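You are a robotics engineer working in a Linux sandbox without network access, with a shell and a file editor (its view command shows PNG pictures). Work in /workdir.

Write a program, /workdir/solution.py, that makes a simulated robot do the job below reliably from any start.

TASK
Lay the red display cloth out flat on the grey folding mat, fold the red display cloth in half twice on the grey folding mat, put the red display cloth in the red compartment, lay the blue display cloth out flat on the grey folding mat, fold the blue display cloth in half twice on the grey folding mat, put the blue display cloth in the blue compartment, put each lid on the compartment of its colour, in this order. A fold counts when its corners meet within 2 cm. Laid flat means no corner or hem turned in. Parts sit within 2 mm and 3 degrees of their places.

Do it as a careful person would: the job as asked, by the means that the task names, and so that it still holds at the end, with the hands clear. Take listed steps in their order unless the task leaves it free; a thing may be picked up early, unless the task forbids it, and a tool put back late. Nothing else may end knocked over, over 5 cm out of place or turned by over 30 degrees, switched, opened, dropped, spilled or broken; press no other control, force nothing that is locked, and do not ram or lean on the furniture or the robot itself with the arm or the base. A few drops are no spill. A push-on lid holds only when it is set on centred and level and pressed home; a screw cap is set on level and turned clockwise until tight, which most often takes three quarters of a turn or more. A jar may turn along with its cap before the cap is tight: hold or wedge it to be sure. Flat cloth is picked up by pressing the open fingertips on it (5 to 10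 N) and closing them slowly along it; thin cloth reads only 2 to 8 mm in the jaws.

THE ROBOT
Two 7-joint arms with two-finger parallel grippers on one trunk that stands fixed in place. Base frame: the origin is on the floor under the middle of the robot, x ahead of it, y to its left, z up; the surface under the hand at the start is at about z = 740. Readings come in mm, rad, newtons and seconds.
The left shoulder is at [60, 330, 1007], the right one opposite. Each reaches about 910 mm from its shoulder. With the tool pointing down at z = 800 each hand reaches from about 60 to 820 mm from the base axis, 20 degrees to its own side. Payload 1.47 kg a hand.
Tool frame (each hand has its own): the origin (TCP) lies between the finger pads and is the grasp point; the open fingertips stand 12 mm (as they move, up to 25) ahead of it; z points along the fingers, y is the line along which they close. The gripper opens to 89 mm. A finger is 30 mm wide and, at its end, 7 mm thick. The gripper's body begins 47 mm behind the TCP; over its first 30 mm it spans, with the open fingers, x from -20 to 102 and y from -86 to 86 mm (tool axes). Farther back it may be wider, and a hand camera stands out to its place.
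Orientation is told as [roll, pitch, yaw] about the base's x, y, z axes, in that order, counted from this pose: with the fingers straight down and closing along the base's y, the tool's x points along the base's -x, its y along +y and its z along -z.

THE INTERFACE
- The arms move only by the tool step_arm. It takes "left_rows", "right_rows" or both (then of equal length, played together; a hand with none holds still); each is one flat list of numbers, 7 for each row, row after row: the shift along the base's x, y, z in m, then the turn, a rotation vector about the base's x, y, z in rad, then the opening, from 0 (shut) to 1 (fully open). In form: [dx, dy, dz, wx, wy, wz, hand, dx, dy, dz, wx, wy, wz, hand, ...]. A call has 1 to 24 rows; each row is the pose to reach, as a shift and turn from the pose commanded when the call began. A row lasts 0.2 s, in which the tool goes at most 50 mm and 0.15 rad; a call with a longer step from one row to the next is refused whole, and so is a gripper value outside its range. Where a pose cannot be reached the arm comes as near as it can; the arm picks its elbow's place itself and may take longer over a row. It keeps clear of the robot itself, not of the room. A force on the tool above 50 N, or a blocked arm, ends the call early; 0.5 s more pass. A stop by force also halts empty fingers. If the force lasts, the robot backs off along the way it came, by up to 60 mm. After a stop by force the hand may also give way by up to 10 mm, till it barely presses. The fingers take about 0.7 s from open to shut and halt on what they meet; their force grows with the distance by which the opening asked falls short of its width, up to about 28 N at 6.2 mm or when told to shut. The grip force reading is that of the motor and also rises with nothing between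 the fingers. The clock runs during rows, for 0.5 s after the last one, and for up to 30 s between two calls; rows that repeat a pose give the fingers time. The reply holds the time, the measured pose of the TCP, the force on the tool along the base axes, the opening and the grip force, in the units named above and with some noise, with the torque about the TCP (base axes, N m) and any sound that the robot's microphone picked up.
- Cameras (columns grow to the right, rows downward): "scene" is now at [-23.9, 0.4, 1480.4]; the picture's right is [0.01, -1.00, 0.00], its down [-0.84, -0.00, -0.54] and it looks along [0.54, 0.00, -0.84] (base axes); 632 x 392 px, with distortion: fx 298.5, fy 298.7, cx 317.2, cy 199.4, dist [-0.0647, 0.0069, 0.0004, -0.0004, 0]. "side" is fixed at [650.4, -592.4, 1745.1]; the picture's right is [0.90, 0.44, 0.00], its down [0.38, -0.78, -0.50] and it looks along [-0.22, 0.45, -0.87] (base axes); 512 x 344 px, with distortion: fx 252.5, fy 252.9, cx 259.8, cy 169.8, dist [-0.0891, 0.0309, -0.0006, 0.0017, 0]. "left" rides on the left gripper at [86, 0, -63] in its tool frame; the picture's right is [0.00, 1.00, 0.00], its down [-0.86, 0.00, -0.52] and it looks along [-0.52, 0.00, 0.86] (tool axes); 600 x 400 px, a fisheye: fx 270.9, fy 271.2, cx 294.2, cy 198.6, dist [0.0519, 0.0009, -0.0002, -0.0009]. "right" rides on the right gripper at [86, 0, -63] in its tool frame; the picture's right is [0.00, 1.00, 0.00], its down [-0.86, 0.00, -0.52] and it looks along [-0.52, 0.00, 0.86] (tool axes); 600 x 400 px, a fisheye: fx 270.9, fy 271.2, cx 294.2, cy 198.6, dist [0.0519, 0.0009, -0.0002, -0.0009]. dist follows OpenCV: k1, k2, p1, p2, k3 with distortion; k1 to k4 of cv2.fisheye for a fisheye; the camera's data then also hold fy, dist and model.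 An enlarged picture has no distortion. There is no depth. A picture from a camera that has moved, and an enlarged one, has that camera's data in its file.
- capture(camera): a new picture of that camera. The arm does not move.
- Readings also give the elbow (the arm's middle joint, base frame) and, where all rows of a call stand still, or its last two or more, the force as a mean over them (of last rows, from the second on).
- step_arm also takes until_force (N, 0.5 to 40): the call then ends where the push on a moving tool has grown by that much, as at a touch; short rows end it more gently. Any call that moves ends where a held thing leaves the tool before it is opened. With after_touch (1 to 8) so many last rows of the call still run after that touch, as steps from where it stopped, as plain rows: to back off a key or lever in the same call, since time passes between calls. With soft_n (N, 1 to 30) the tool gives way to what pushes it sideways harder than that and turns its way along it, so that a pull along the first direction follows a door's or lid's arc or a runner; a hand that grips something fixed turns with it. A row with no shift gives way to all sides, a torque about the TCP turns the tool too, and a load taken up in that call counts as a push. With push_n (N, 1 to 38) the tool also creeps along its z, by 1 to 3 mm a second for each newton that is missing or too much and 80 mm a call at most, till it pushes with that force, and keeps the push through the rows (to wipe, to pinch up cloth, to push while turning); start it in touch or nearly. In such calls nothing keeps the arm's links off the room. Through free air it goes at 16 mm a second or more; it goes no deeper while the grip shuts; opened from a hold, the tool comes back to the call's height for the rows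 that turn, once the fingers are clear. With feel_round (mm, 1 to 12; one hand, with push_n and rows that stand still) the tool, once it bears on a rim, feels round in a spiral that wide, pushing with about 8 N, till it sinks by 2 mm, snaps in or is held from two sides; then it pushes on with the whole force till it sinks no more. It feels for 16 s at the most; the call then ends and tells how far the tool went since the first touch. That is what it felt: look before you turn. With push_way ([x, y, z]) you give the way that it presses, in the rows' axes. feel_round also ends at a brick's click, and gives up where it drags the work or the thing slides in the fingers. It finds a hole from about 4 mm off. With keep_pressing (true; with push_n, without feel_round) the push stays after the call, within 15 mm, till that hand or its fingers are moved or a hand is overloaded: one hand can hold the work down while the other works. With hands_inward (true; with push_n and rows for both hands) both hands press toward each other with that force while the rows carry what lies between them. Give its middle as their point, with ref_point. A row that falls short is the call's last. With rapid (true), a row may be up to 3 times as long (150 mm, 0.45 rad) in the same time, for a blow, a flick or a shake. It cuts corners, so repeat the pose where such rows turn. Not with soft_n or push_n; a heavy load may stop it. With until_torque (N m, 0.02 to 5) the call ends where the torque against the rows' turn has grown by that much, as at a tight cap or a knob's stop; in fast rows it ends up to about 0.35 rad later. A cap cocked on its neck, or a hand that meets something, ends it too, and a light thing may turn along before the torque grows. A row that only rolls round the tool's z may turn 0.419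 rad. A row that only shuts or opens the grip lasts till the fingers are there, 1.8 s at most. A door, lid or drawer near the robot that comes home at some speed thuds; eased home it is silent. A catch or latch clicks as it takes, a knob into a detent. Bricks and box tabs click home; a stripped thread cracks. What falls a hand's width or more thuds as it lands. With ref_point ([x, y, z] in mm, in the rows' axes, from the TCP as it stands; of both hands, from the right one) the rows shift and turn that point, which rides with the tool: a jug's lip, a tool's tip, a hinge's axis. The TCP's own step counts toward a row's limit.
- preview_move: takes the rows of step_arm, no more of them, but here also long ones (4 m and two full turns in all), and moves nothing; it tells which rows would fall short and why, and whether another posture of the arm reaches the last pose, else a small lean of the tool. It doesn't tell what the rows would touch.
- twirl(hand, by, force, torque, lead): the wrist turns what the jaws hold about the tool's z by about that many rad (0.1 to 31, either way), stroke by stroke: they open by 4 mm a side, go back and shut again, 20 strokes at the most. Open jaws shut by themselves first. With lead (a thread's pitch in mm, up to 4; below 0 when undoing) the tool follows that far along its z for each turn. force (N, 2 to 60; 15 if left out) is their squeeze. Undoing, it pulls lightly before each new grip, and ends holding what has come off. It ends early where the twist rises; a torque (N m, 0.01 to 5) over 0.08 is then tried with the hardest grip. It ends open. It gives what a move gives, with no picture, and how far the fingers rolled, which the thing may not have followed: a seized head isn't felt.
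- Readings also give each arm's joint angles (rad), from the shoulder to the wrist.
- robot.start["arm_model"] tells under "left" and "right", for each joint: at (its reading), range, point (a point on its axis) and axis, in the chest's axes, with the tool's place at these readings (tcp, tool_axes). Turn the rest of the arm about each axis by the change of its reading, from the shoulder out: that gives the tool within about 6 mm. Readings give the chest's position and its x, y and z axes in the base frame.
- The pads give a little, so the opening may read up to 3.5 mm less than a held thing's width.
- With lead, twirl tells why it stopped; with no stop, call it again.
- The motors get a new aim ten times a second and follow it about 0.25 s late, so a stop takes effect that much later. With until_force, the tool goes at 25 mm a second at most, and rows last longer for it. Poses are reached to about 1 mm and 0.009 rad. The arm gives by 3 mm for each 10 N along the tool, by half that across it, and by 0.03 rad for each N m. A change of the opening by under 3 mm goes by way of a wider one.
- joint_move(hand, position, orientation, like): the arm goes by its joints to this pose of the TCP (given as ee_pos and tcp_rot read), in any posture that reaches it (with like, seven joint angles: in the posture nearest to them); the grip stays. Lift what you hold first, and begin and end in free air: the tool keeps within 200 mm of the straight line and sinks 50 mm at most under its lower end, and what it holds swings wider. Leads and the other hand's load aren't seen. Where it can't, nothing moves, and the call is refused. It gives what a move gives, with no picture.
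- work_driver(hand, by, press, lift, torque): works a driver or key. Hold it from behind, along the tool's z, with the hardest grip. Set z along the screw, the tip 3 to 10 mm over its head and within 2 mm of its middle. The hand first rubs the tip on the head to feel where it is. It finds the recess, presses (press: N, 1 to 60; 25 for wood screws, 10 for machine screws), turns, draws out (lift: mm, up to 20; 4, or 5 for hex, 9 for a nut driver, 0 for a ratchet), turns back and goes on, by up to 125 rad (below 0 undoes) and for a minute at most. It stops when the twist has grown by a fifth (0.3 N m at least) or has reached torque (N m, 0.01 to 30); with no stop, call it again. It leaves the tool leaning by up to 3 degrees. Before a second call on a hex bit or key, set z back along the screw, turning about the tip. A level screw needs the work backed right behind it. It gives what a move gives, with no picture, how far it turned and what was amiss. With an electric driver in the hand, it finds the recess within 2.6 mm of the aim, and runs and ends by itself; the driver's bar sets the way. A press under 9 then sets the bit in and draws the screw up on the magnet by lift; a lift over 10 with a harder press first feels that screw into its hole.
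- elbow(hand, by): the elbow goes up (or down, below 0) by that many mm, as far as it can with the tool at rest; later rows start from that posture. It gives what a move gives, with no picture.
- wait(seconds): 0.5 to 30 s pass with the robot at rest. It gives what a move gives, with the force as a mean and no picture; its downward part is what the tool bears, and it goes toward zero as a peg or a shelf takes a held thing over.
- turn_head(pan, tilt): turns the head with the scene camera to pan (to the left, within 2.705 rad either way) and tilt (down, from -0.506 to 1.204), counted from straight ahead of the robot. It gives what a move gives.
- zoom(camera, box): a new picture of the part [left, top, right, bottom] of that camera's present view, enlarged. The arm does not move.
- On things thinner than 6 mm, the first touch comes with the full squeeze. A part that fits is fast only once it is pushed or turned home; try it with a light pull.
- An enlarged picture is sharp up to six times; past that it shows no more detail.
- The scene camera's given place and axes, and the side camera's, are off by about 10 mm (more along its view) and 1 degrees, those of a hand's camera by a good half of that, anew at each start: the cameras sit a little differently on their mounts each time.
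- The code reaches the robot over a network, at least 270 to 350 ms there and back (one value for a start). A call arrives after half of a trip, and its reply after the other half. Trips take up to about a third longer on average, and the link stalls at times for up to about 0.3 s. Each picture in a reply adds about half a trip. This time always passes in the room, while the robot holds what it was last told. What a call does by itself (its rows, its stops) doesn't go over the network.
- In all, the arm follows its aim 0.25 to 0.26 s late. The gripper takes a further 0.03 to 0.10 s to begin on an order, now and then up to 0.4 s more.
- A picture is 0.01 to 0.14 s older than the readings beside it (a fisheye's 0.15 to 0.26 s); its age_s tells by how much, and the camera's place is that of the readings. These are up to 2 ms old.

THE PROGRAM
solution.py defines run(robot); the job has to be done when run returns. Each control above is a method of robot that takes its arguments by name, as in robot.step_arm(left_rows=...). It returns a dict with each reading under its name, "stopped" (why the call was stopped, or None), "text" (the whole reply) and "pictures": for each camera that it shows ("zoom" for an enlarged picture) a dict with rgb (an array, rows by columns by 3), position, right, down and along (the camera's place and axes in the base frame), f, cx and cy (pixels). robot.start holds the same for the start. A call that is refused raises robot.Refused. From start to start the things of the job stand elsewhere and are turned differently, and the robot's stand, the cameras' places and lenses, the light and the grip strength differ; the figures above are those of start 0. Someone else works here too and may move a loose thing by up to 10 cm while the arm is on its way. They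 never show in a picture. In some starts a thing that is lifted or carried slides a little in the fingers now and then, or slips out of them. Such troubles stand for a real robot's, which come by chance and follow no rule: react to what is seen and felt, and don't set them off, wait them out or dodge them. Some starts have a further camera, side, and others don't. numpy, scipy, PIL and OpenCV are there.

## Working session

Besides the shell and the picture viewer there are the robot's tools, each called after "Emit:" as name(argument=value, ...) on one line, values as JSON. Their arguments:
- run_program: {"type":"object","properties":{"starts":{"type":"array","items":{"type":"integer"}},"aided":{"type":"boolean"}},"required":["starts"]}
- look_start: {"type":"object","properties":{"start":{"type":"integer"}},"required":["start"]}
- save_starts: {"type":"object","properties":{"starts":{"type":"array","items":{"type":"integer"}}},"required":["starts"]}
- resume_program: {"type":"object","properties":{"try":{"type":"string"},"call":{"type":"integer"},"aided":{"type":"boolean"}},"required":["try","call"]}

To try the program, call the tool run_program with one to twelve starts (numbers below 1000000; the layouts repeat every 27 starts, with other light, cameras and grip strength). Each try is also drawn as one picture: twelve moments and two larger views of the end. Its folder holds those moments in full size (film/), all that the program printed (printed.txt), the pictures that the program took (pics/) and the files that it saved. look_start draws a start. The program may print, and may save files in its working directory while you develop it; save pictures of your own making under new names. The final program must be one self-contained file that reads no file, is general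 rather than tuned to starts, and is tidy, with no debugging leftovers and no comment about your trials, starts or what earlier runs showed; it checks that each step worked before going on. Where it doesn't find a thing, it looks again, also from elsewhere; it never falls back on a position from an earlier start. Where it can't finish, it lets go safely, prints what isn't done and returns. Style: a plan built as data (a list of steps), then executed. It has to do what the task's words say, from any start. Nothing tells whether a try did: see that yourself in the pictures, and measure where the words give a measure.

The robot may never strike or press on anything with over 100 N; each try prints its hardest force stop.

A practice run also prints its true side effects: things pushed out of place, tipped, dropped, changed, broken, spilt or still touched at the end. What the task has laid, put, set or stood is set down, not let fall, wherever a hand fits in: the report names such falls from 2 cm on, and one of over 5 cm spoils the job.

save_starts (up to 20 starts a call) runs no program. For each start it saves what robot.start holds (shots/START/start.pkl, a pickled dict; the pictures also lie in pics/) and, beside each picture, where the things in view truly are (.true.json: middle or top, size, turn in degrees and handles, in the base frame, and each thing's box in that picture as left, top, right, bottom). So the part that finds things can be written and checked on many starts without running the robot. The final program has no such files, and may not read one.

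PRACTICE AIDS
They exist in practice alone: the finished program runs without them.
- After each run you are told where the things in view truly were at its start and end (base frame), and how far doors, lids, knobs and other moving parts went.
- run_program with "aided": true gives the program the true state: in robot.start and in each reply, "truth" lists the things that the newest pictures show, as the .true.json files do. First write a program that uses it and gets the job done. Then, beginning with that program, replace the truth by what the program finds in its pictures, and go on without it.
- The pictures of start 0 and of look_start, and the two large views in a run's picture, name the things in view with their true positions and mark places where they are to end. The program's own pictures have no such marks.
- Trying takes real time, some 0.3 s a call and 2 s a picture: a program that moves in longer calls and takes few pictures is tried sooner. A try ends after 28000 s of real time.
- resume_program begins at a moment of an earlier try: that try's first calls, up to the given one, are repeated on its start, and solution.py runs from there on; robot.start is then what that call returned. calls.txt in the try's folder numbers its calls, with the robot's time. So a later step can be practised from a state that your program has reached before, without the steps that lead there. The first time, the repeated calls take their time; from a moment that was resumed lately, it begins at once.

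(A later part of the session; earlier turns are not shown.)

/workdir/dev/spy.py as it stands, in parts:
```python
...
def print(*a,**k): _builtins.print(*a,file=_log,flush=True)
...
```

```bash
cd /workdir; cat > dev/all.py <<'E'
import os,sys,re,glob,numpy as np
from scipy.spatial.distance import pdist
def load(dirs):
    out=[]
    for d in dirs:
        order=None;a=None;n=0;t=0
        for l in open(d+'/log.txt'):
            if l[0]=='#': n=int(l.split()[0][1:])
            if l.startswith('   CLOTH') and '[[' in l: last=np.array(eval(l[l.index('[['):]))
            if l.startswith('Done: lay'):
                order=[np.argmax(last[:,:2]@v) for v in((1,1),(-1,1),(-1,-1),(1,-1))];a=dict(d=d,n=n,col=l.split()[3],flat=last[order]);out.append(a)
            if a is None: continue
            if l.startswith('   GAP'):
                _,col,who,z,g,s,c=eval(l[7:]);last=np.array(c);c=last[order]
                if who=='half1': a['h']=c;a['gR']=g
                elif who=='half2': a['gL']=g
                elif z>745: a['B']=c@[[0,-1,0],[1,0,0],[0,0,1]];a['gB']=g;a['nB']=n
                elif 'M' not in a: a['M']=c;a['gM']=g;a['nM']=n
                else: a['gM2']=g
            if l.startswith('   VARIANT'): a['v']=l.split()[2]
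            if l.startswith('   SNAP'): t=eval(l[8:]);a[t[0]]=np.array(t[3])[order]
            if l.startswith('Trying') and 'bunch' in l: a['bunch']=1
            if l.startswith('Could') and 'end' not in a:
                a['end']=l.strip();a['nE']=n
                if 'lie in half' in l: a['h']=last[order]
                if 'lie in four' in l: a['M']=last[order]
            if l.startswith('Done: put') and 'end' not in a: a['end']='OK';a['nE']=n
    return out
if __name__=='__main__':
    np.set_printoptions(precision=1,suppress=True,linewidth=200)
    A=load(sorted(glob.glob('runs/063_*')))
    for v in 'AB':
        S=[a for a in A if a.get('v')==v and 'h' in a]
        R=np.array([a['h'][2]-a['h'][3] for a in S]);L=np.array([a['h'][1]-a['h'][0] for a in S])
        print(v,len(S),'R',np.median(R,0),R.mean(0),R.std(0),'L',np.median(L,0),L.mean(0),L.std(0))
        for k in('str','M','B'):
            X=np.array([a[k][1:]-a[k][0] for a in S if k in a and abs(a[k][3,1]-a[k][0,1])<60])
            print('  ',k,len(X),np.median(X,0).ravel(),X.std(0).ravel())
    A+=load(sorted(glob.glob('runs/062_*')))
    S=[a for a in A if 'str' in a and abs(a['str'][3,1]-a['str'][0,1])<60 and 'h' in a]
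    R=np.array([a['h'][2]-a['h'][3] for a in S]);D=np.array([a['str'][2]-a['str'][3] for a in S])
    for k in range(2): print(k,len(S),np.polyfit(R[:,k],D[:,k],1),np.corrcoef(R[:,k],D[:,k])[0,1],D[:,k].std())
E
python3 dev/all.py; for f in f7 f8 st pk2 flat2; do echo == $f; timeout 100 python3 dev/$f.py runs/063_* 2>&1 | tail -32 | cut -c1-200; done
```

```text
A 34 R [2.  0.5 2.5] [3.1 0.8 3.7] [6.5 4.3 4. ] L [ 4. -4.  3.] [ 6.3 -4.9  4.3] [9.  5.3 6.2]
   str 24 [  5.   -4.    2.    4.5   3.    7.    2.5 -14.5  14.5] [6.1 3.4 4.2 7.  6.1 5.6 7.7 7.6 5. ]
   M 24 [  5.5  -4.    2.    4.5   3.    6.5   3.5 -13.5  11. ] [6.1 3.5 3.6 7.1 6.3 4.6 7.8 8.  3.2]
   B 10 [-3.5  2.   3.5 -5.5  8.   8.5 -8.5 -2.  12. ] [ 4.1  3.4  4.2  8.8  6.   4.7 10.4 12.6  3.8]
B 31 R [3. 2. 2.] [4.  1.7 3. ] [8.1 5.  4.7] L [ 5. -5.  7.] [ 5.2 -6.   7.2] [7.3 5.9 4.9]
   str 18 [ 2.5 -2.5  3.   7.5  2.5  7.5  3.5 -8.  12.5] [ 5.1  4.   3.4  7.6  8.7  5.3  8.6 10.4  6.8]
   M 18 [ 2.  -2.   2.   7.5  3.   4.5  7.5 -8.   9. ] [ 5.1  4.2  3.1  8.3  8.8  5.   7.5 10.4  6. ]
   B 10 [-3.5  2.   3.5 -2.5  9.   6.5 -1.5  0.  13. ] [ 4.9  4.8  2.1  4.2  7.4  3.9  4.4 14.2  5.1]
0 81 [ 0.7 -0.7] 0.5038041049787445 9.226427388393613
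1 81 [-1.2 12.2] -0.5384588002739 8.881186649279735
== f7
63_64 296 L str 19/20 M 15/16 cor-L1 [5. 3.] L1 moved [ 1. -1.] [-1. -2.] L3,4 moved [-1. -3. -4.] [1. 2. 0.] vis 16 all 25
63_64 387 L str 21/26 M 20/27 cor-L1 [8. 3.] L1 moved [-2.  0.] [ 0. -2.] L3,4 moved [-1.  0. -4.] [ 4. -1.  0.] vis 23 all 23
63_65 88 L str 17/21 M 21/22 cor-L1 [10.  6.] L1 moved [1. 0.] [0. 0.] L3,4 moved [4. 3. 1.] [ 1.  1. -4.] vis 23 all 25
63_65 174 L str 11/13 M 11/12 cor-L1 [1. 6.] L1 moved [0. 0.] [-3. -1.] L3,4 moved [-3. -1. -2.] [ 2.  0. -3.] vis 5 all 7
63_65 262 L str 20/20 M 20/20 cor-L1 [ 6. 10.] L1 moved [0. 0.] [0. 0.] L3,4 moved [ 0.  0. -1.] [ 1. -1. -6.] vis 16 all 17
63_65 436 L str 13/21 M 15/20 cor-L1 [8. 6.] L1 moved [1. 1.] [0. 0.] L3,4 moved [0. 0. 0.] [ 2.  1. -4.] vis 9 all 18
63_67 79 L str 17/21 M 17/19 cor-L1 [11.  7.] L1 moved [1. 2.] [0. 2.] L3,4 moved [ 0.  4. -4.] [ 2.  4. -3.] vis 13 all 20
63_67 129 L str 15/17 M 15/16 cor-L1 [11.  3.] L1 moved [1. 0.] [ 0. -3.] L3,4 moved [ 0. -2. -4.] [ 2. -2. -3.] vis 11 all 15
63_67 291 L str 13/16 M 13/14 cor-L1 [0. 8.] L1 moved [0. 0.] [0. 1.] L3,4 moved [ 1.  1. -2.] [ 1.  1. -2.] vis 13 all 13
63_67 425 L str 19/27 M 23/25 cor-L1 [ 0. 12.] L1 moved [ 1. -2.] [1. 1.] L3,4 moved [-5.  1. -1.] [ 4.  4. -9.] vis 3 all 17
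63_67 494 L str 21/23 M 21/23 cor-L1 [11.  4.] L1 moved [ 0. -1.] [0. 0.] L3,4 moved [0. 1. 0.] [ 0.  0. -1.] vis 14 all 21
63_67 543 L str 10/10 M 11/11 cor-L1 [0. 6.] L1 moved [-1.  1.] [ 2. -3.] L3,4 moved [ 3. -3.  0.] [ 4. -2.  0.] vis 2 all 14
63_69 138 R str 24/37 M 29/33 cor-L1 [6. 2.] L1 moved [-3. 11.] [0. 1.] L3,4 moved [ 0.  1. -4.] [ -1.  -4. -14.] vis 14 all 14
63_69 245 R str 14/20 M 17/21 cor-L1 [1. 4.] L1 moved [-4. 14.] [-1. -1.] L3,4 moved [-1. -1. -3.] [ 2. -1. -3.] vis 12 all 12
63_69 318 L str 18/18 M 18/19 cor-L1 [3. 0.] L1 moved [-1.  2.] [ 0. -1.] L3,4 moved [ 0. -1. -1.] [ 0. -1.  0.] vis 19 all 19
63_69 380 R str 11/13 M 11/13 cor-L1 [1. 3.] L1 moved [ 0. -1.] [-1. -2.] L3,4 moved [ 0. -1.  0.] [ 0. -1.  0.] vis 12 all 16
63_70 121 R str 9/19 M 13/18 cor-L1 [ 7. 12.] L1 moved [0. 2.] [0. 0.] L3,4 moved [ 2.  3. -3.] [ 3.  2. -5.] vis 4 all 14
63_72 138 L str 18/20 M 18/18 cor-L1 [1. 4.] L1 moved [1. 0.] [0. 0.] L3,4 moved [0. 0. 0.] [ 0.  0. -4.] vis 20 all 20
63_72 202 L str 23/23 M 22/22 cor-L1 [1. 4.] L1 moved [ 2. -1.] [-1. -2.] L3,4 moved [ 0. -1. -1.] [1. 0. 0.] vis 19 all 22
63_72 324 L str 19/21 M 21/22 cor-L1 [7. 0.] L1 moved [1. 4.] [-1. -1.] L3,4 moved [ 0. -1. -1.] [ 1. -2. -3.] vis 11 all 15
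63_72 462 L str 21/27 M 20/24 cor-L1 [3. 3.] L1 moved [ 1. -1.] [0. 0.] L3,4 moved [ 2.  1. -3.] [ 3.  1. -3.] vis 15 all 21
63_75 111 L str 27/28 M 26/27 cor-L1 [1. 2.] L1 moved [-1.  3.] [0. 1.] L3,4 moved [ 1.  0. -2.] [ 1.  1. -4.] vis 26 all 26
63_75 400 L str 11/21 M 12/18 cor-L1 [11.  3.] L1 moved [0. 1.] [-1. -1.] L3,4 moved [ 1.  2. -4.] [ 4. -2. -2.] vis 6 all 15
63_75 507 L str 23/24 M 23/24 cor-L1 [8. 3.] L1 moved [ 2. -1.] [ 0. -1.] L3,4 moved [0. 0. 0.] [0. 0. 0.] vis 23 all 30
63_77 126 L str 10/12 M 10/12 cor-L1 [ 0. 12.] L1 moved [1. 0.] [0. 0.] L3,4 moved [0. 0. 0.] [ 0.  1. -1.] vis 7 all 8
63_77 213 L str 23/36 M 20/31 cor-L1 [1. 1.] L1 moved [ 0. -2.] [-1. -2.] L3,4 moved [-1. -1.  1.] [ 4.  2. -4.] vis 21 all 30
63_77 278 L str 13/17 M 14/17 cor-L1 [-1.  7.] L1 moved [1. 3.] [1. 0.] L3,4 moved [ 2.  0. -2.] [ 2. -1. -1.] vis 14 all 20
63_77 327 L str 30/31 M 30/30 cor-L1 [10.  3.] L1 moved [ 0. -1.] [-1.  0.] L3,4 moved [-2.  0.  0.] [-1. -1. -6.] 
63_77 377 L str 19/27 M 19/24 cor-L1 [10.  5.] L1 moved [-1.  1.] [1. 0.] L3,4 moved [ 0. -3. -3.] [ 1.  0. -5.] vis 16 all 24
63_77 536 L str 17/23 M 18/21 cor-L1 [6. 3.] L1 moved [1. 9.] [0. 0.] L3,4 moved [ 0.  0. -1.] [ 0. -1. -5.] vis 15 all 15
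s 43 [27 14] [13  4]
c 43 [24 18] [13  7]
== f8
numpy/_core/_methods.py:214: RuntimeWarning: invalid value encountered in scalar divide
  ret = ret.dtype.type(ret / rcount)
/workdir/dev/f8.py:14: RuntimeWarning: Mean of empty slice.
  print(name,sh,'bias %.1f sd %.1f'%((m-t2).mean(),(m-t2).std()),'acc',a.sum(),'bad2',(a&(t2>20)).sum(),'bad3',(a&(t3>20)).sum(),'rej good',(~a&(t3<18)).sum(),'of',len(G))
3 L1 nan nan
3 L2 nan nan
4 L1 nan nan
4 L2 nan nan
5 L1 nan nan
5 L2 nan nan
6 L1 nan nan
6 L2 nan nan
all (0, 0) bias nan sd nan acc 0 bad2 0 bad3 0 rej good 0 of 0
all (1, 3) bias nan sd nan acc 0 bad2 0 bad3 0 rej good 0 of 0
all (2, 5) bias nan sd nan acc 0 bad2 0 bad3 0 rej good 0 of 0
all (2, 7) bias nan sd nan acc 0 bad2 0 bad3 0 rej good 0 of 0
all (2, 9) bias nan sd nan acc 0 bad2 0 bad3 0 rej good 0 of 0
top+cov (0, 0) bias nan sd nan acc 0 bad2 0 bad3 0 rej good 0 of 0
top+cov (1, 3) bias nan sd nan acc 0 bad2 0 bad3 0 rej good 0 of 0
top+cov (2, 5) bias nan sd nan acc 0 bad2 0 bad3 0 rej good 0 of 0
top+cov (2, 7) bias nan sd nan acc 0 bad2 0 bad3 0 rej good 0 of 0
top+cov (2, 9) bias nan sd nan acc 0 bad2 0 bad3 0 rej good 0 of 0
mean (0, 0) bias nan sd nan acc 0 bad2 0 bad3 0 rej good 0 of 0
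mean (1, 3) bias nan sd nan acc 0 bad2 0 bad3 0 rej good 0 of 0
mean (2, 5) bias nan sd nan acc 0 bad2 0 bad3 0 rej good 0 of 0
mean (2, 7) bias nan sd nan acc 0 bad2 0 bad3 0 rej good 0 of 0
mean (2, 9) bias nan sd nan acc 0 bad2 0 bad3 0 rej good 0 of 0
Traceback (most recent call last):
  File "/workdir/dev/f8.py", line 16, in <module>
    for nm,f,y in(('left side',A[:,2]-A[:,6],abs(off[:,0])),('far',A[:,1]-A[:,5]/2,abs(off[:,1]))): print(nm,np.corrcoef(f,y)[0,1],np.polyfit(f,y,1))
                               ~^^^^^
IndexError: too many indices for array: array is 1-dimensional, but 2 were indexed
== st
63_57:331 A n21 off  -9,  8 w10.2/8.2>8.7 19>19 ch -6,2,1|0,1,4|-7,2,-1
63_67:429 B n21 off  -4, 14 w7.4/4.8>4.4 25>28 ch -8,3,-2|15,3,0|-5,5,4
63_67:295 A n21 off  -4, -2 w9.8/8.7>8.7 14>23 ch -11,5,1|-12,4,3|-13,1,1
63_63:136 A n21 off  -3, -2 w6.3/5.9>5.9 21>23 ch -10,7,-3|-7,3,-2|-4,1,1
63_69:142 A n21 off  -2,-14 w5.2/3.0>3.0 33>46 ch -8,0,2|-8,-1,3|-15,-10,-3
63_77:540 A n21 off  -1, -4 w5.9/3.3>3.3 21>21 ch -13,15,1|-17,13,-3|-23,18,-2
63_63:315 B n21 off  -0, -7 w8.2/6.0>4.4 28>33 ch -7,2,-1|-6,1,-1|-6,-2,3
63_62:146 A n21 off   2, -0 w4.8/3.7>3.7 16>14 ch -10,7,-1|-15,3,-6|-17,8,-5
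63_77:130 A n21 off   2,  4 w11.2/10.0>4.5 12>14 ch -8,-1,2|-4,-6,3|-4,-3,3
63_69:384 B n21 off   4, -0 w5.2/4.5>4.5 13>11 ch -4,3,0|-3,2,0|-2,2,-1
63_61:416 B n21 off   4, 15 w10.3/8.5>7.7 18>19 ch -6,4,1|-10,1,2|-8,1,3
63_61:496 A n21 off   4,  1 w7.0/7.0>6.3 24>19 ch -6,3,0|-3,18,4|8,2,4
63_70:125 B n21 off   4,  6 w5.2/4.1>4.1 18>21 ch 1,-1,3|-13,6,-1|-8,4,4
63_75:404 B n21 off   4, -4 w4.2/3.7>3.7 18>17 ch -19,11,-2|-20,8,-2|-17,11,2
63_67:133 B n21 off   5,  2 w7.0/4.1>4.1 16>22 ch -16,4,2|-22,10,4|-18,4,3
63_65:178 B n21 off   8,  4 w5.9/5.9>5.9 12>13 ch -4,3,-1|-6,6,-3|-7,3,0
63_65:440 A n21 off  10, -1 w4.6/3.6>3.6 20>15 ch -8,4,1|-10,1,2|-10,2,1
63_72:328 B n21 off  10, -6 w8.4/4.0>4.6 22>24 ch -5,1,2|-10,-1,3|-13,-6,3
63_65:266 A n21 off  11,  4 w6.3/4.1>4.1 20>30 ch -7,2,3|-7,0,4|-4,-16,5
63_69:249 B n21 off  11, -3 w7.4/5.3>4.8 21>16 ch -4,1,2|-5,3,2|-13,2,2
== pk2
63_57:343 [127. 129. 140. 128.] 0.255 True meas 13 true 17/19 [[0, -7], [2, -6], [10, -15]] [[13, 0, 1], [14, -4, 14], [-1, -6, 11], [11, -17, 9]] [-69.  71.]
63_61:428 [133. 132. 134. 128.] 0.267 True meas 3 true 18/19 [[2, -3], [3, 0], [1, 0]] [[18, 1, 1], [13, -2, 3], [0, -3, 3], [3, -1, 13]] [-77.  52.]
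63_61:508 [136. 134. 137. 132.] 0.276 True meas 6 true 19/19 [[1, -2], [3, 0], [7, -5]] [[16, -13, 2], [13, -16, 3], [1, -1, 5], [9, -8, 18]] [-65.  64.]
63_62:158 [124. 133. 134. 135.] 0.265 True meas 9 true 14/14 [[0, -13], [1, -12], [8, -7]] [[9, -1, 8], [6, -2, 14], [1, -12, 12], [11, -9, 11]] [-70.  63.]
63_63:148 [128. 131. 134. 120.] 0.249 True meas 13 true 19/23 [[0, -3], [1, -2], [13, -2]] [[9, 7, 3], [7, -3, 2], [2, -1, 12], [21, -2, 20]] [-72.  54.]
63_63:327 [125. 132. 134. 127.] 0.263 True meas 17 true 23/33 [[1, -7], [4, -2], [18, -8]] [[3, -1, 4], [5, -7, 9], [1, -6, 10], [24, -8, 28]] [-70.  58.]
63_65:190 [133. 134. 135. 128.] 0.271 True meas 7 true 13/13 [[0, -7], [1, -6], [0, 0]] [[13, -9, 3], [10, -12, 5], [0, -7, 6], [8, -7, 9]] [-47.  70.]
63_65:278 [127. 134. 137. 133.] 0.269 True meas 34 true 30/30 [[0, -2], [2, 0], [34, -2]] [[11, -11, 1], [10, -12, 4], [1, -1, 9], [31, -4, 13]] [-58.  67.]
63_65:452 [129. 131. 133. 127.] 0.265 True meas 9 true 7/15 [[1, -8], [7, -1], [4, 0]] [[4, -6, 1], [2, -8, 2], [3, -5, 2], [6, -2, 15]] [-60.  72.]
63_67:145 [126. 135. 143. 121.] 0.257 True meas 23 true 21/22 [[1, -5], [19, 8], [21, 0]] [[16, 8, 1], [21, 4, 3], [1, -2, 10], [21, 0, 12]] [-78.  56.]
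63_67:307 [127. 128. 135. 127.] 0.258 True meas 17 true 20/23 [[1, -4], [12, 9], [14, -8]] [[9, 10, 1], [4, 0, 4], [1, -2, 16], [16, -9, 12]] [-72.  54.]
63_67:441 [139. 131. 139. 126.] 0.271 True meas 5 true 22/28 [[0, -2], [1, -1], [4, 0]] [[25, 1, 1], [16, -11, 1], [6, -1, 1], [3, 0, 19]] [-69.  59.]
63_69:261 [134. 132. 134. 126.] 0.256 True meas 15 true 8/16 [[-1, -13], [7, -3], [8, -1]] [[5, -7, 5], [5, -10, 9], [2, -4, 12], [10, -5, 20]] [-65.  72.]
63_69:396 [130. 132. 134. 130.] 0.267 True meas 13 true 11/11 [[0, -9], [10, -1], [8, 0]] [[5, -5, 1], [4, -9, 7], [0, -7, 10], [9, 0, 9]] [-68.  60.]
63_70:137 [132. 134. 125. 136.] 0.276 True meas 15 true 15/21 [[-6, -11], [4, 0], [0, -9]] [[9, -8, 1], [3, -1, 8], [-5, -11, 13], [-6, -11, 16]] [-59.  63.]
63_72:340 [125. 128. 138. 128.] 0.257 True meas 22 true 23/24 [[0, -4], [4, -1], [21, -2]] [[-1, -2, 1], [5, -1, 4], [3, 0, 6], [22, -2, 9]] [-65.  67.]
63_75:416 [125. 127. 133. 120.] 0.229 True meas 3 true 11/17 [[1, -4], [3, -3], [3, -5]] [[9, 8, 4], [2, -1, 9], [5, -1, 16], [5, -1, 18]] [-73.  50.]
63_77:142 [129. 133. 133. 133.] 0.272 True meas 7 true 13/14 [[1, -7], [7, -3], [0, -3]] [[6, 1, 1], [4, -12, 6], [2, -4, 11], [7, -2, 13]] [-62.  54.]
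63_77:552 [124. 134. 138. 125.] 0.254 True meas 9 true 21/21 [[0, -2], [3, 0], [10, -2]] [[16, 17, 6], [7, 13, 10], [2, 1, 9], [14, 0, 16]] [-72.  49.]
== flat2
57: 32s 50d 37s 45d 52t 65h 72h 90S FLAT | 28s 27s 32s 38d 49t 94* FLAT | 26s 25s 93Sx 94* 95S 89S FLAT | 17s 61d 72h 97S 97* FLAT | 50s 90S 89S 85hx 85s 41d 33t 84h 88s 43d 35t
61: 28s 46d 54t 89h 96* FLAT | 27s 40h 72h 91S 94* FLAT | 28s 94S 97* FLAT | 50s 52s 49d 47t 94* FLAT | 50s 89hx 86h 97* FLAT | 26s 97* FLAT | 28s 50dx 49h 96* FLAT |
62: 19s 34d 48t 88h FLAT | 50s 91S 98* FLAT | 24s 48d 60h 96* FLAT | 50s 91S 90h 88h 87h 87h 88h 87h 86h 87h 86h 92S 97* FLAT | 26sx 25sx 27s 26s 41d 45t 47h 48s 43d 46s 39d 44t 87h 95* FLAT |
63: 34s 42s 40d 31s 37d 39t 81h 93* FLAT | 22s 39s 54d 55t 73s 40d 40t 41s 35d 46t 77S 91* 92S 94* FLAT | 45s 35s 47d 61h 95* FLAT | 48s 89S FLAT | 51s 54s 44d 47t 80h 88h 97* FLAT |
64: 24s 56d 45t 93S 97* 97S FLAT | 32s 37s 37d 51t 71h 96* FLAT | 50s 53h 76s 74d 33s 37d 50t 97* FLAT | 27s 25s 95* FLAT | 50s 89S FLAT | 26s 24s 24s 31s 40d 52hx 52h 94* 93S FLAT | 46s 51d 50t 70hx 
65: 28s 47d 85h FLAT | 26s 24s 24s 46d 56h 95* FLAT | 23s 43d 56h 89S 97* FLAT | 50s 48d 45t 61s 43d 36s 36d 45t 95* FLAT | 49s 87h 97* FLAT |
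67: 25s 54h 98* FLAT | 26s 98* FLAT | 41s 55sx 59s 48s 52d 56s 62s 68s 60d 57h 93* 96S 95* FLAT | 34s 47d 51t 64h 95* FLAT | 25s 56h 99* FLAT | 26s 98* FLAT |
69: 20s 48dx 47s 40s 34d 56h 93* 97S 97* FLAT | 51s 53d 51t 88S 96* FLAT | 22s 42d 49t FLAT | 26s 48t 97* FLAT |
70: 28s 61dx 60s 51d 59t 97* FLAT | 26s 38s 49d 46s 34d 38s 64d 45t 44h 76h 83h 93* 93S 91S 92* 92S 92* 92S 93* 93S 93* 93S 92* FLAT | 49s 47h 54h 92* 92Sx 88h 93* 93S 92* 93S 93* 93S 93* 93S 92* 94S 
72: 26s 42d 56h 92S FLAT | 50s 90S 96* FLAT | 27s 97* 99S 98* FLAT | 27s 98* FLAT | 49s 54h 80h 89S 96* FLAT | 49s 38dx 35s 41d 72s 43d 71h 93* 93S 96* FLAT | 27s 97* 98S FLAT | 50s 52s 54d 57h 95* FL
75: 23s 35d 49t 51h 80h 94* FLAT | 27s 39s 51s 56d 72h 96* FLAT | 50sx 41s 35s 30s 38s 32s 35s 44d 50t 99* 99S 97* 97S 98* FLAT | 48s 88S 97* 97S 98S 95* 95S 98* FLAT | 22s 38s 44d 47t 77h 84h FLAT | 
77: 24s 50d 54h 83h 87h 95* 96S 95* FLAT | 18s 43d 47t 81h 95* FLAT | 27s 47h 81h FLAT | 27s 97* FLAT | 28s 96* FLAT | 27s 44t 45s 42d 65h 95* 95S 97* FLAT | 51s 88h 97* 98S 97* FLAT |
22 5.363636363636363 44 4.590909090909091
```

```bash
cd /workdir; cat dev/cloth.py
```

```text
# ---------------------------------------------------------------- reading a cloth's shape

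# A pinch begins with one finger depth mm in from the grip's point and the other margin mm out from it, the first one
# higher by tilt. They meet at the outer finger (meet 0), which draws the top layer along, or at the inner one (meet 1).
# The fingertips press hard, or else stay at the height skim, where they take nothing but the top one of several layers.
Pinch = namedtuple("Pinch", "depth margin meet tilt last_tilt skim", defaults=[None])
HEM, PLEAT = Pinch(24, 8, 0.0, 0.03, 0.04), Pinch(19, 19, 0.5, 0.0, 0.0)
TWO_LAYERS, FOUR_LAYERS = Pinch(40, 8, 1.0, 0.035, 0.08), Pinch(43, 8, 1.0, 0.03, 0.05)
TOP_OF = {layers: Pinch(42, -9, 0.3, -0.01, -0.02, skim) for layers, skim in ((2, 1.6), (3, 2.1), (4, 3.5))}
Grip = namedtuple("Grip", "xy inward pinch", defaults=[HEM])
Tip = namedtuple("Tip", "index xy angle bluntness")
RIGHT, FAR, LEFT, NEAR = range(4)
NEAR_RIGHT, FAR_RIGHT, FAR_LEFT, NEAR_LEFT = range(4)
CUT_CORNER = 7.0


def deeper(pinch, misses):
    return pinch._replace(depth=pinch.depth + 4 * misses, margin=pinch.margin + 3 * misses)


class Cloth:
    """A cloth as seen from above: its outline, anticlockwise with a point for every mm, and the tips on it."""

    def __init__(self, outline):
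        points = gaussian_filter1d(outline, 1.2, axis=0, mode="wrap")
        area = cv2.contourArea(points.astype(np.float32), True)
        points = np.vstack([points, points[:1]])[::1 if area > 0 else -1]
        along = np.r_[0, np.cumsum(np.linalg.norm(np.diff(points, axis=0), axis=1))]
        self.outline = np.stack([np.interp(np.arange(along[-1]), along, values) for values in points.T], axis=1)
        self.spread = abs(area) / CLOTH_SIDE ** 2
        self.middle, self.yaw = self.outline.mean(axis=0), wrap(enclosing(self.outline)[0].yaw, np.pi / 2)
        coarse, fine = self.angles(0, 14), self.angles(0, 5)
        wide = self.angles(5, 30)
        indices = np.flatnonzero((coarse == minimum_filter1d(coarse, 25, mode="wrap")) & (coarse < 150))
        self.tips = [Tip(k, self.outline[k], wide[k], fine[k]) for k in indices]

    def point(self, index):
        return self.outline[np.asarray(index) % len(self.outline)]

    def angles(self, near, far):
        """The inner angle, in degrees, between the stretches of outline on either side of each point."""
        k = np.arange(len(self.outline))
        ahead, behind = ((self.point(k + way * far) - self.point(k + way * near)) @ [1, 1j] for way in (1, -1))
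        return np.degrees(np.angle(behind * ahead.conj()) + 0.6) % 360 - np.degrees(0.6)

    def bulges(self, first, length):
        """How far the outline stands out of, and falls back from, the chord over a stretch of it."""
        points = self.point(first + np.sign(length) * np.arange(abs(length) + 1))
        inward = (points - points[0]) @ across(unit(points[-1] - points[0])) * np.sign(length)
        return -inward.min(), inward.max()

    def straight_run(self, tip, way):
        return next((run for run in range(20, 260, 4) if max(self.bulges(tip.index + 3 * way, way * run)) > 4), 260)

    def grip(self, tip, way, along=15):
        """A grip on the hem, so far from the tip along the outline (way is 1 or -1)."""
        k = tip.index + way * int(along)
        return Grip(self.point(k), way * across(unit(self.point(k + 16 * way) - self.point(k - 10 * way))))

    def edge_grip(self, xy, inward, pinch):
        """A grip where a finger that comes in along the line through xy meets the cloth."""
        in_line = self.outline[np.abs((self.outline - xy) @ across(inward)) < FINGER_WIDTH / 2]
        return Grip(xy + inward * ((in_line - xy) @ inward).min(), inward, pinch)

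    def side_grip(self, side, along, pinch=HEM):
        """A grip on a side of the cloth, so far from its first corner (or back from its second one, below zero)."""
        first, second = np.roll(self.corners(), -side, axis=0)[:2]
        hem = unit(second - first)
        return self.edge_grip((first if along > 0 else second) + along * hem, across(hem), pinch)

    def extremes(self):
        """The indices of the four outermost points: near right, far right, far left, near left."""
        return [int(np.argmax(self.outline @ towards(self.yaw + np.pi / 4 * k))) for k in (-3, -1, 1, 3)]

    def corners(self):
        """Where the sides would meet at the four outermost points if no corner were bent."""
        return np.array([squared_corner(self.point(k + np.arange(-40, 41)), self.yaw, self.point(k) - self.middle)
                         for k in self.extremes()])

    def sides(self):
        """The lengths of the right, far, left and near side."""
        return np.linalg.norm(np.roll(self.corners(), -1, axis=0) - self.corners(), axis=1)

    def corners_cut(self):
        """How much is missing at each corner."""
        return cdist(self.corners(), self.outline).min(axis=1)

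    def layers(self, view, corner, z, hidden):
        """Where the layers' own corners lie, counted from one of the four corners: those in view and those known to be hidden."""
        point = self.corners()[corner]
        axes = np.array([axis * np.sign(axis @ (self.middle - point)) for axis in Spot(0, 0, self.yaw).axes])
        close = self.outline[np.linalg.norm(self.outline - point, axis=1) < 60]
        outermost = [close[np.argmin(close @ axes.T @ towards(angle))] for angle in (0.4, np.pi / 2 - 0.4)]
        insets = [max(0.0, innermost_hem(view, point, along, inward, z)) for inward, along in permutations(axes)]
        return np.array([*outermost, point + insets @ axes, *(xy for xy in hidden if distance(xy, point) < 60)]) - point

    def lies_open(self):
        return self.spread > 0.95 and self.sides().min() > 0.94 * CLOTH_SIDE

    def lies_flat(self, slack=0.0):
        return (self.spread > 0.99 - slack / 400 and self.sides().min() > CLOTH_SIDE - 4 - slack
                and self.corners_cut().max() < CUT_CORNER + slack)

    def lies_folded(self):
        return 0.22 < self.spread < 0.6 and self.spread * CLOTH_SIDE ** 2 > 0.86 * enclosing(self.outline)[1].prod()

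    def lies_halved(self):
        return 0.46 < self.spread < 0.56 and (np.abs(self.sides() - [127, 258, 127, 258]) < [8, 12, 8, 12]).all()

    def lies_quartered(self):
        return 0.22 < self.spread < 0.31 and (np.abs(self.sides() - 122) < 24).all()

    def pairs(self, let_go, spreads):
        """Pairs of grips, the best first, given where the cloth was let go and its spreads before the last two-handed moves."""
        no_gain = bool(spreads) and self.spread < spreads[-1] + 0.03 and len(let_go) == 2
        stalled = len(spreads) > 2 and self.spread < min(spreads[-3] + 0.05, 0.9)
        hems = [] if stalled else self.hem_pairs(let_go, no_gain)
        options = self.side_pairs() if self.spread > 0.93 else []
        options += hems if self.spread > 0.54 else []
        options += self.side_pairs()[:1] if self.spread > 0.78 and not stalled else []
        options += self.triangle_pairs(let_go) if 0 < len(spreads) < 4 and len(let_go) == 2 and self.spread < 0.65 else []
        options += hems if self.spread > 0.4 and spreads else []
        return options + (self.head_and_tail_pairs(let_go) if len(let_go) == 1 else [])

    def side_pairs(self):
        """Grips for a cloth that lies open. Taken by its far side it is turned over, so tucked-under corners come on top."""
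        along = 15 + 1.4 * np.maximum(self.corners_cut() - 4, 0)
        right, far, left, near = ((self.side_grip(side, along[side]), self.side_grip(side, -along[side - 3])) for side in range(4))
        round_the_corner = [(right[1], far[1]), (right[1], left[0])]
        return [far, *round_the_corner, right, near] if along.max() > 19 else [far, near, *round_the_corner]

    def triangle_pairs(self, let_go):
        """Grips for a cloth that was held by opposite corners: one of these, and the corner that hung lowest."""
        ends = [min(self.tips, key=lambda tip: distance(tip.xy, xy)) for xy in let_go]
        upward = across(unit(ends[1].xy - ends[0].xy))
        apex = max(self.tips, key=lambda tip: abs((tip.xy - ends[0].xy) @ upward) - 0.3 * tip.angle)
        if distance(ends[0].xy, ends[1].xy) < 1.15 * CLOTH_SIDE or apex.angle > 135 or abs((apex.xy - ends[0].xy) @ upward) < 95:
            return []
        options = []
        for end in ends:
            way = 1 if (apex.index - end.index) % len(self.outline) < len(self.outline) / 2 else -1
            options += [(100 * (top == way) + 20 * (foot != way) - self.straight_run(apex, -way) / 4 + end.bluntness,
                         (self.grip(end, foot, 22), self.grip(apex, top, 12))) for top, foot in product((1, -1), repeat=2)]
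        return [grips for _, grips in sorted(options, key=lambda option: option[0])]

    def hem_pairs(self, let_go, fresh):
        """Pairs of grips at what may be the two ends of one hem, the likeliest first; if fresh, not the pair just let go."""
        options = []
        for a, b in permutations(self.tips, 2):
            length, span = (b.index - a.index) % len(self.outline), distance(a.xy, b.xy)
            if not 0.74 * CLOTH_SIDE < span < 1.04 * CLOTH_SIDE or length > 1.3 * CLOTH_SIDE:
                continue
            out, back = self.bulges(a.index, length)
            doubt = max(0, 0.96 * CLOTH_SIDE - span) / 25 + max(0, span - CLOTH_SIDE) / 5 + max(0, out - 6) / 10 + max(0, back - 8) / 20
            for tip in (a, b):
                doubt += max(0, tip.angle - 96) / 10 + max(0, 82 - tip.angle) / 40 + max(0, tip.bluntness - 125) / 25
            used = sum(any(distance(tip.xy, xy) < 45 for xy in let_go) for tip in (a, b))
            doubt += 0.4 * used
            if doubt < 3 and not (fresh and used == 2):
                options += [(doubt + 0.8 * (first == second), (self.grip(a, first), self.grip(b, second)))
                            for first, second in ((1, -1), (1, 1), (-1, -1))]
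        return [grips for _, grips in sorted(options, key=lambda option: option[0])]

    def head_and_tail_pairs(self, let_go):
        """Grips for a cloth that was dragged out by one point. Its tail is a free corner; stretched between the head
        and the hem beside that corner, the cloth keeps just one fold, which leaves a whole hem uncovered."""
        tail = max(self.tips, key=lambda tip: distance(tip.xy, let_go[0]))
        head = max(self.tips, key=lambda tip: distance(tip.xy, tail.xy))
        length = distance(head.xy, tail.xy)
        if length < 1.08 * CLOTH_SIDE:
            return []
        run, way = max((self.straight_run(tail, way), way) for way in (1, -1))
        free = length > 1.22 * CLOTH_SIDE and 65 < tail.angle < 115 and run > 60
        return [(self.grip(head, side, 18), self.grip(tail, way, along))
                for along in (min(run - 28, 58) if free else 15, 30) for side in (-way, way)]

    def single_grips(self, shunned):
        """Grips at the tips, first at those that are most like a free corner and away from the shunned places."""
        def doubt(tip):
            return (max(tip.angle, 70) + tip.bluntness - 0.3 * distance(tip.xy, self.middle)
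                    + 80 * any(distance(tip.xy, xy) < 45 for xy in shunned))

        return [(self.grip(tip, pick((1, -1), key=lambda way: (self.straight_run(tip, way), way)), along),)
                for along, pick in ((17, max), (17, min), (55, max)) for tip in sorted(self.tips, key=doubt)]
```

```bash
cd /workdir; grep -n -B1 -i "stopped in" runs/063_start64/log.txt | cut -c1-260 | head -50;  grep -n -B1 -i "stopped in" runs/063_start67/log.txt | cut -c1-260 | head
```

```text
20-#19 survey  r26 t40.0 | L n10 [534.5,168.9,781.4] F[0,0,1] w29.6 g0 j0.3,-0.2,0.6,1.9 | R n10 [535.9,-22.8,780.3] F[0,0,1] w29.8 g0 j-0.0,0.0,0.7,2.0
21:#20 survey [3] r28 t43.1 | L n15 [536.3,169.0,766.9] F[1,0,0] w29.6 g0 j0.3,-0.2,0.6,1.9 !! stopped in row 11 (left hand): the force on the tool changed by as much as was asked; the commanded pose now lies on the row's line,as far along as the tool got
22-#21 survey  r28 t44.2 | L n1 [535.8,166.8,779.6] F[0,0,0] w29.6 g0 j0.3,-0.2,0.6,1.9
23:#22 survey [3] r30 t47.2 | R n15 [535.6,-21.8,767.0] F[0,0,0] w29.8 g0 j-0.0,0.0,0.7,2.0 !! stopped in row 11 (right hand): the force on the tool changed by as much as was asked; the commanded pose now lies on the row's line,as far along as the tool got
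--
51-#44 spread_out<lay_flat  r125 t114.3 | L n12 [594.9,195.5,1044.0] F[0,0,-1] w2.2 g9 j0.5,-0.1,1.4,-1.2 | R n12 [593.8,-51.1,1046.1] F[0,1,0] w2.8 g4 j0.1,-0.0,1.5,2.1
52:#45 spread_out<lay_flat [2.5] r130 t116.8 | L n14 [594.3,218.6,1044.6] F[0,-3,0] w2.2 g10 j0.5,-0.1,1.4,-1.3 | R n14 [595.5,-75.5,1046.1] F[-1,3,0] w2.8 g4 j0.1,-0.0,1.5,2.0 !! stopped in row 8 (right hand): the force on the tool changed by as much as was a
--
63-#55 spread_out<lay_flat  r185 t150.2 | L n12 [595.1,161.5,1047.2] F[0,0,0] w1.5 g6 j0.2,-0.0,1.4,1.9 | R n12 [594.7,-14.9,1044.1] F[0,0,-1] w2.9 g4 j0.4,-0.3,1.6,-0.9
64:#56 spread_out<lay_flat [2.5] r190 t152.7 | L n21 [595.9,186.6,1046.7] F[-1,0,0] w1.5 g6 j0.1,-0.0,1.4,1.8 | R n21 [595.3,-39.8,1045.1] F[0,1,0] w2.9 g3 j0.5,-0.2,1.5,-0.9 !! stopped in row 8 (right hand): the force on the tool changed by as much as was ask
--
71-#62 pinch<lay_flat  r209 t171.3 | L n4 [495.4,184.8,786.9] F[0,-1,-1] w32.1 g0 j0.1,-0.1,0.5,1.7 | R n4 [448.5,-29.2,787.2] F[0,-1,-1] w31.9 g0 j0.1,-0.1,0.6,2.6
72:#63 pinch<lay_flat  r215 t175.6 | L n16 [482.4,183.6,768.3] F[1,0,1] w3.3 g2 j0.1,-0.1,0.5,1.7 | R n16 [435.5,-22.8,768.1] F[0,0,1] w2.2 g2 j0.2,-0.2,0.5,2.6 !! stopped in row 16 (left hand): the held thing left the tool; the commanded pose is now the measu
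--
75-#66 spread_out<lay_flat  r231 t183.8 | L n10 [594.4,177.3,1046.8] F[1,1,-1] w2.4 g29 j0.1,-0.0,1.4,1.9 | R n10 [595.0,-32.3,1047.0] F[-1,0,0] w2.1 g28 j0.1,-0.1,1.5,2.1
76:#67 spread_out<lay_flat [2.5] r234 t185.6 | L n18 [596.0,186.3,1047.2] F[0,-1,0] w2.4 g28 j0.1,-0.0,1.4,1.8 | R n18 [594.3,-42.0,1046.8] F[0,2,0] w2.1 g28 j0.1,-0.1,1.5,2.1 !! stopped in row 5 (left hand): the force on the tool changed by as much as was ask
--
90-#79 spread_out<lay_flat  r291 t226.7 | L n9 [591.7,184.2,1045.0] F[0,0,0] w2.8 g28 j0.1,-0.0,1.4,1.9 | R n9 [597.3,-38.4,1047.4] F[0,0,0] w1.6 g28 j0.1,-0.1,1.5,2.1
91:#80 spread_out<lay_flat [2.5] r293 t228.4 | L n17 [591.3,191.5,1046.7] F[0,-2,-1] w2.8 g28 j0.1,-0.0,1.4,1.8 | R n17 [595.5,-46.3,1046.1] F[0,1,0] w1.6 g28 j0.1,-0.1,1.5,2.1 !! stopped in row 4 (left hand): the force on the tool changed by as much as was as
--
165-#136 spread_out<lay_flat  r541 t392.1 | L n12 [596.3,204.8,1048.2] F[0,-1,0] w1.8 g28 j0.2,-0.0,1.4,-1.3 | R n12 [594.4,-63.5,1046.8] F[0,1,0] w1.6 g28 j0.7,-0.4,1.5,-0.9
166:#137 spread_out<lay_flat [2.5] r544 t393.9 | L n11 [596.5,212.3,1046.5] F[1,-2,0] w1.8 g28 j0.2,-0.0,1.4,-1.3 | R n11 [592.7,-70.5,1047.2] F[0,3,0] w1.6 g28 j0.8,-0.4,1.5,-0.9 !! stopped in row 5 (left hand): the force on the tool changed by as much as was
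--
176-#146 spread_out<lay_flat  r594 t429.1 | L n17 [597.1,176.6,1047.4] F[0,-5,1] w2.9 g4 j0.3,-0.1,1.4,-1.2 | R n17 [592.4,-34.0,1047.2] F[0,5,-1] w2.8 g6 j-0.5,0.3,1.5,1.9
177:#147 spread_out<lay_flat [2.5] r597 t430.6 | L n18 [596.8,178.9,1047.4] F[0,-3,1] w2.9 g5 j0.3,-0.1,1.4,-1.2 | R n18 [592.3,-36.6,1047.4] F[0,3,0] w2.8 g6 j-0.5,0.3,1.5,1.9 !! stopped in row 3 (left hand): the force on the tool changed by as much as was as
--
187-#156 spread_out<lay_flat  r644 t463.4 | L n9 [596.1,172.4,1045.5] F[-1,0,0] w2.1 g12 j0.0,-0.0,1.4,1.9 | R n9 [593.2,-28.9,1048.0] F[1,0,0] w1.5 g28 j-0.5,0.2,1.5,2.0
188:#157 spread_out<lay_flat [2.5] r647 t465.2 | L n19 [595.4,181.1,1045.5] F[0,-2,0] w2.1 g13 j0.0,0.0,1.4,1.8 | R n19 [594.5,-38.0,1047.6] F[0,2,1] w1.5 g28 j-0.5,0.2,1.5,1.9 !! stopped in row 4 (left hand): the force on the tool changed by as much as was as
--
233-#189 spread_out<unfold  r789 t564.3 | L n9 [598.2,183.4,1046.7] F[0,0,0] w2.6 g6 j0.2,-0.1,1.4,1.9 | R n9 [593.3,-36.6,1046.9] F[0,1,1] w3.5 g9 j0.2,-0.1,1.5,2.1
234:#190 spread_out<unfold [2.5] r797 t566.1 | L n17 [598.1,192.7,1048.2] F[0,-2,0] w2.6 g6 j0.2,-0.1,1.4,1.9 | R n17 [592.9,-47.5,1045.0] F[0,3,0] w3.5 g8 j0.2,-0.1,1.5,2.1 !! stopped in row 4 (left hand): the force on the tool changed by as much as was asked
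--
243-#198 spread_out<lay_flat  r855 t597.9 | L n12 [591.4,161.8,1045.8] F[0,0,0] w1.7 g28 j0.1,-0.0,1.4,1.9 | R n12 [592.7,-8.6,1046.4] F[0,1,0] w2.5 g12 j0.7,-0.4,1.6,-0.8
244:#199 spread_out<lay_flat [2.5] r862 t601.8 | L n23 [591.1,214.6,1045.2] F[0,-2,0] w1.7 g28 j0.1,-0.0,1.4,1.8 | R n23 [591.9,-64.0,1046.5] F[0,1,0] w2.5 g12 j0.7,-0.3,1.5,-0.9 !! stopped in row 15 (left hand): the force on the tool changed by as much as was
--
267-#220 spread_out<lay_flat  r965 t670.6 | L n12 [598.0,213.0,1044.7] F[0,-2,1] w2.4 g6 j0.3,-0.1,1.4,1.8 | R n12 [593.1,-68.9,1045.9] F[0,3,-1] w2.2 g8 j-0.6,0.3,1.5,1.9
268:#221 spread_out<lay_flat [2.5] r969 t672.3 | L n10 [599.1,219.1,1044.3] F[1,-4,0] w2.4 g7 j0.3,-0.1,1.4,1.8 | R n10 [593.2,-75.3,1046.9] F[1,4,0] w2.2 g8 j-0.6,0.3,1.5,1.9 !! stopped in row 4 (left hand): the force on the tool changed by as much as was ask
--
273-#226 strip_fingers<see_cloth  r995 t685.5 | L n14 [574.8,-78.8,1107.9] F[-6,-40,-16] w28.0 g0 j0.5,-0.2,1.5,2.3 | R n14 [490.4,-434.4,961.4] F[7,40,15] w89.2 g1 j-1.2,-0.3,1.1,1.0
274:#227 strip_fingers<see_cloth  r999 t687.5 | L n10 [580.7,-40.3,949.9] F[4,4,0] w29.7 g0 j0.5,-0.2,1.3,2.3 !! stops so far: 1,the hardest at 53 N / stopped in row 6 (left hand): the force on the tool passed its limit at 53 N (the readings are from after the
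275:Could not lay the red cloth out flat on the mat: a move ended early: stopped in row 6 (left hand): the force on the tool passed its limit at 53 N (the readings are from after the stop); the commanded pose is now the measured one.
--
297-#247 spread_out<lay_flat  r1081 t745.6 | L n17 [595.2,206.7,1047.3] F[0,-1,-1] w1.5 g28 j0.5,-0.1,1.4,-1.3 | R n17 [598.8,-59.6,1044.3] F[1,0,-1] w1.8 g28 j-0.6,0.3,1.5,1.9 !! stops so far: 1,the hardest at 53 N
298:#248 spread_out<lay_flat [2.5] r1088 t748.9 | L n12 [595.9,248.4,1047.9] F[0,-3,0] w1.5 g28 j0.5,-0.1,1.4,-1.3 | R n12 [598.7,-100.5,1045.0] F[0,2,0] w1.8 g28 j-0.6,0.2,1.5,1.8 !! stops so far: 1,the hardest at 53 N / stopped in row 12 (left hand): the for
--
309-#258 spread_out<lay_flat  r1157 t789.5 | L n9 [594.1,166.2,1046.3] F[-1,-1,0] w2.8 g5 j0.2,-0.1,1.4,1.9 | R n9 [596.4,-22.0,1045.3] F[0,0,0] w3.1 g3 j-0.2,0.1,1.5,-1.1 !! stops so far: 1,the hardest at 53 N
310:#259 spread_out<lay_flat [2.5] r1161 t791.4 | L n20 [593.3,179.4,1047.3] F[-1,-1,0] w2.8 g4 j0.2,-0.1,1.4,1.9 | R n20 [596.4,-37.7,1046.9] F[0,0,1] w2.5 g28 j-0.2,0.1,1.5,-1.1 !! stops so far: 1,the hardest at 53 N / stopped in row 5 (left hand): the force
--
387-#316 spread_out<unfold  r1398 t955.8 | L n8 [594.2,174.2,1043.7] F[1,0,1] w2.2 g23 j0.4,-0.1,1.4,1.9 | R n8 [596.5,-23.9,1046.5] F[0,1,0] w2.2 g8 j0.2,-0.1,1.5,2.2 !! stops so far: 1,the hardest at 53 N
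388:#317 spread_out<unfold [2.5] r1402 t958.5 | L n19 [593.9,202.4,1044.4] F[0,-2,0] w2.2 g23 j0.3,-0.1,1.4,1.9 | R n19 [594.6,-54.4,1045.5] F[1,1,0] w2.2 g7 j0.2,-0.1,1.5,2.1 !! stops so far: 1,the hardest at 53 N / stopped in row 9 (left hand): the force on 
18-#17 survey  r24 t37.3 | L n10 [411.7,169.4,780.4] F[0,0,0] w29.7 g0 j0.5,-0.1,0.5,1.9 | R n10 [414.6,-18.7,780.6] F[-1,0,1] w29.6 g0 j-0.5,0.3,0.6,1.9
19:#18 survey [3] r25 t40.2 | L n15 [415.2,170.4,767.0] F[1,0,0] w29.7 g0 j0.5,-0.2,0.5,1.9 !! stopped in row 10 (left hand): the force on the tool changed by as much as was asked; the commanded pose now lies on the row's line,as far along as the tool got
20-#19 survey  r26 t41.4 | L n1 [414.5,169.0,778.0] F[0,0,0] w29.7 g0 j0.5,-0.1,0.5,1.9
21:#20 survey [3] r27 t44.4 | R n15 [414.5,-18.8,766.7] F[1,0,0] w29.6 g0 j-0.5,0.3,0.6,1.9 !! stopped in row 11 (right hand): the force on the tool changed by as much as was asked; the commanded pose now lies on the row's line,as far along as the tool got
--
49-#42 spread_out<lay_flat  r116 t106.2 | L n10 [473.3,183.2,1049.2] F[1,0,0] w2.5 g28 j0.5,0.1,1.3,1.8 | R n10 [476.1,-33.7,1045.9] F[-1,0,0] w2.1 g6 j-0.4,0.0,1.4,2.2
50:#43 spread_out<lay_flat [2.5] r119 t107.8 | L n17 [473.4,190.1,1048.9] F[0,0,0] w2.5 g28 j0.5,0.1,1.3,1.8 | R n17 [475.8,-40.1,1046.1] F[0,0,0] w2.1 g6 j-0.4,0.0,1.3,2.1 !! stopped in row 4 (right hand): the force on the tool changed by as much as was asked
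--
118-#92 spread_out<unfold  r316 t243.3 | L n8 [474.1,175.5,1048.2] F[0,1,0] w2.5 g28 j0.1,0.0,1.3,1.9 | R n8 [472.7,-24.3,1047.9] F[-1,1,0] w1.2 g28 j-0.4,0.1,1.4,2.2
119:#93 spread_out<unfold [2.5] r319 t245.6 | L n19 [473.7,198.3,1047.3] F[1,-2,-1] w2.5 g28 j0.1,0.0,1.3,1.9 | R n19 [474.2,-47.5,1049.3] F[-1,1,0] w1.2 g29 j-0.4,0.0,1.3,2.1 !! stopped in row 8 (left hand): the force on the tool changed by as much as was ask
```

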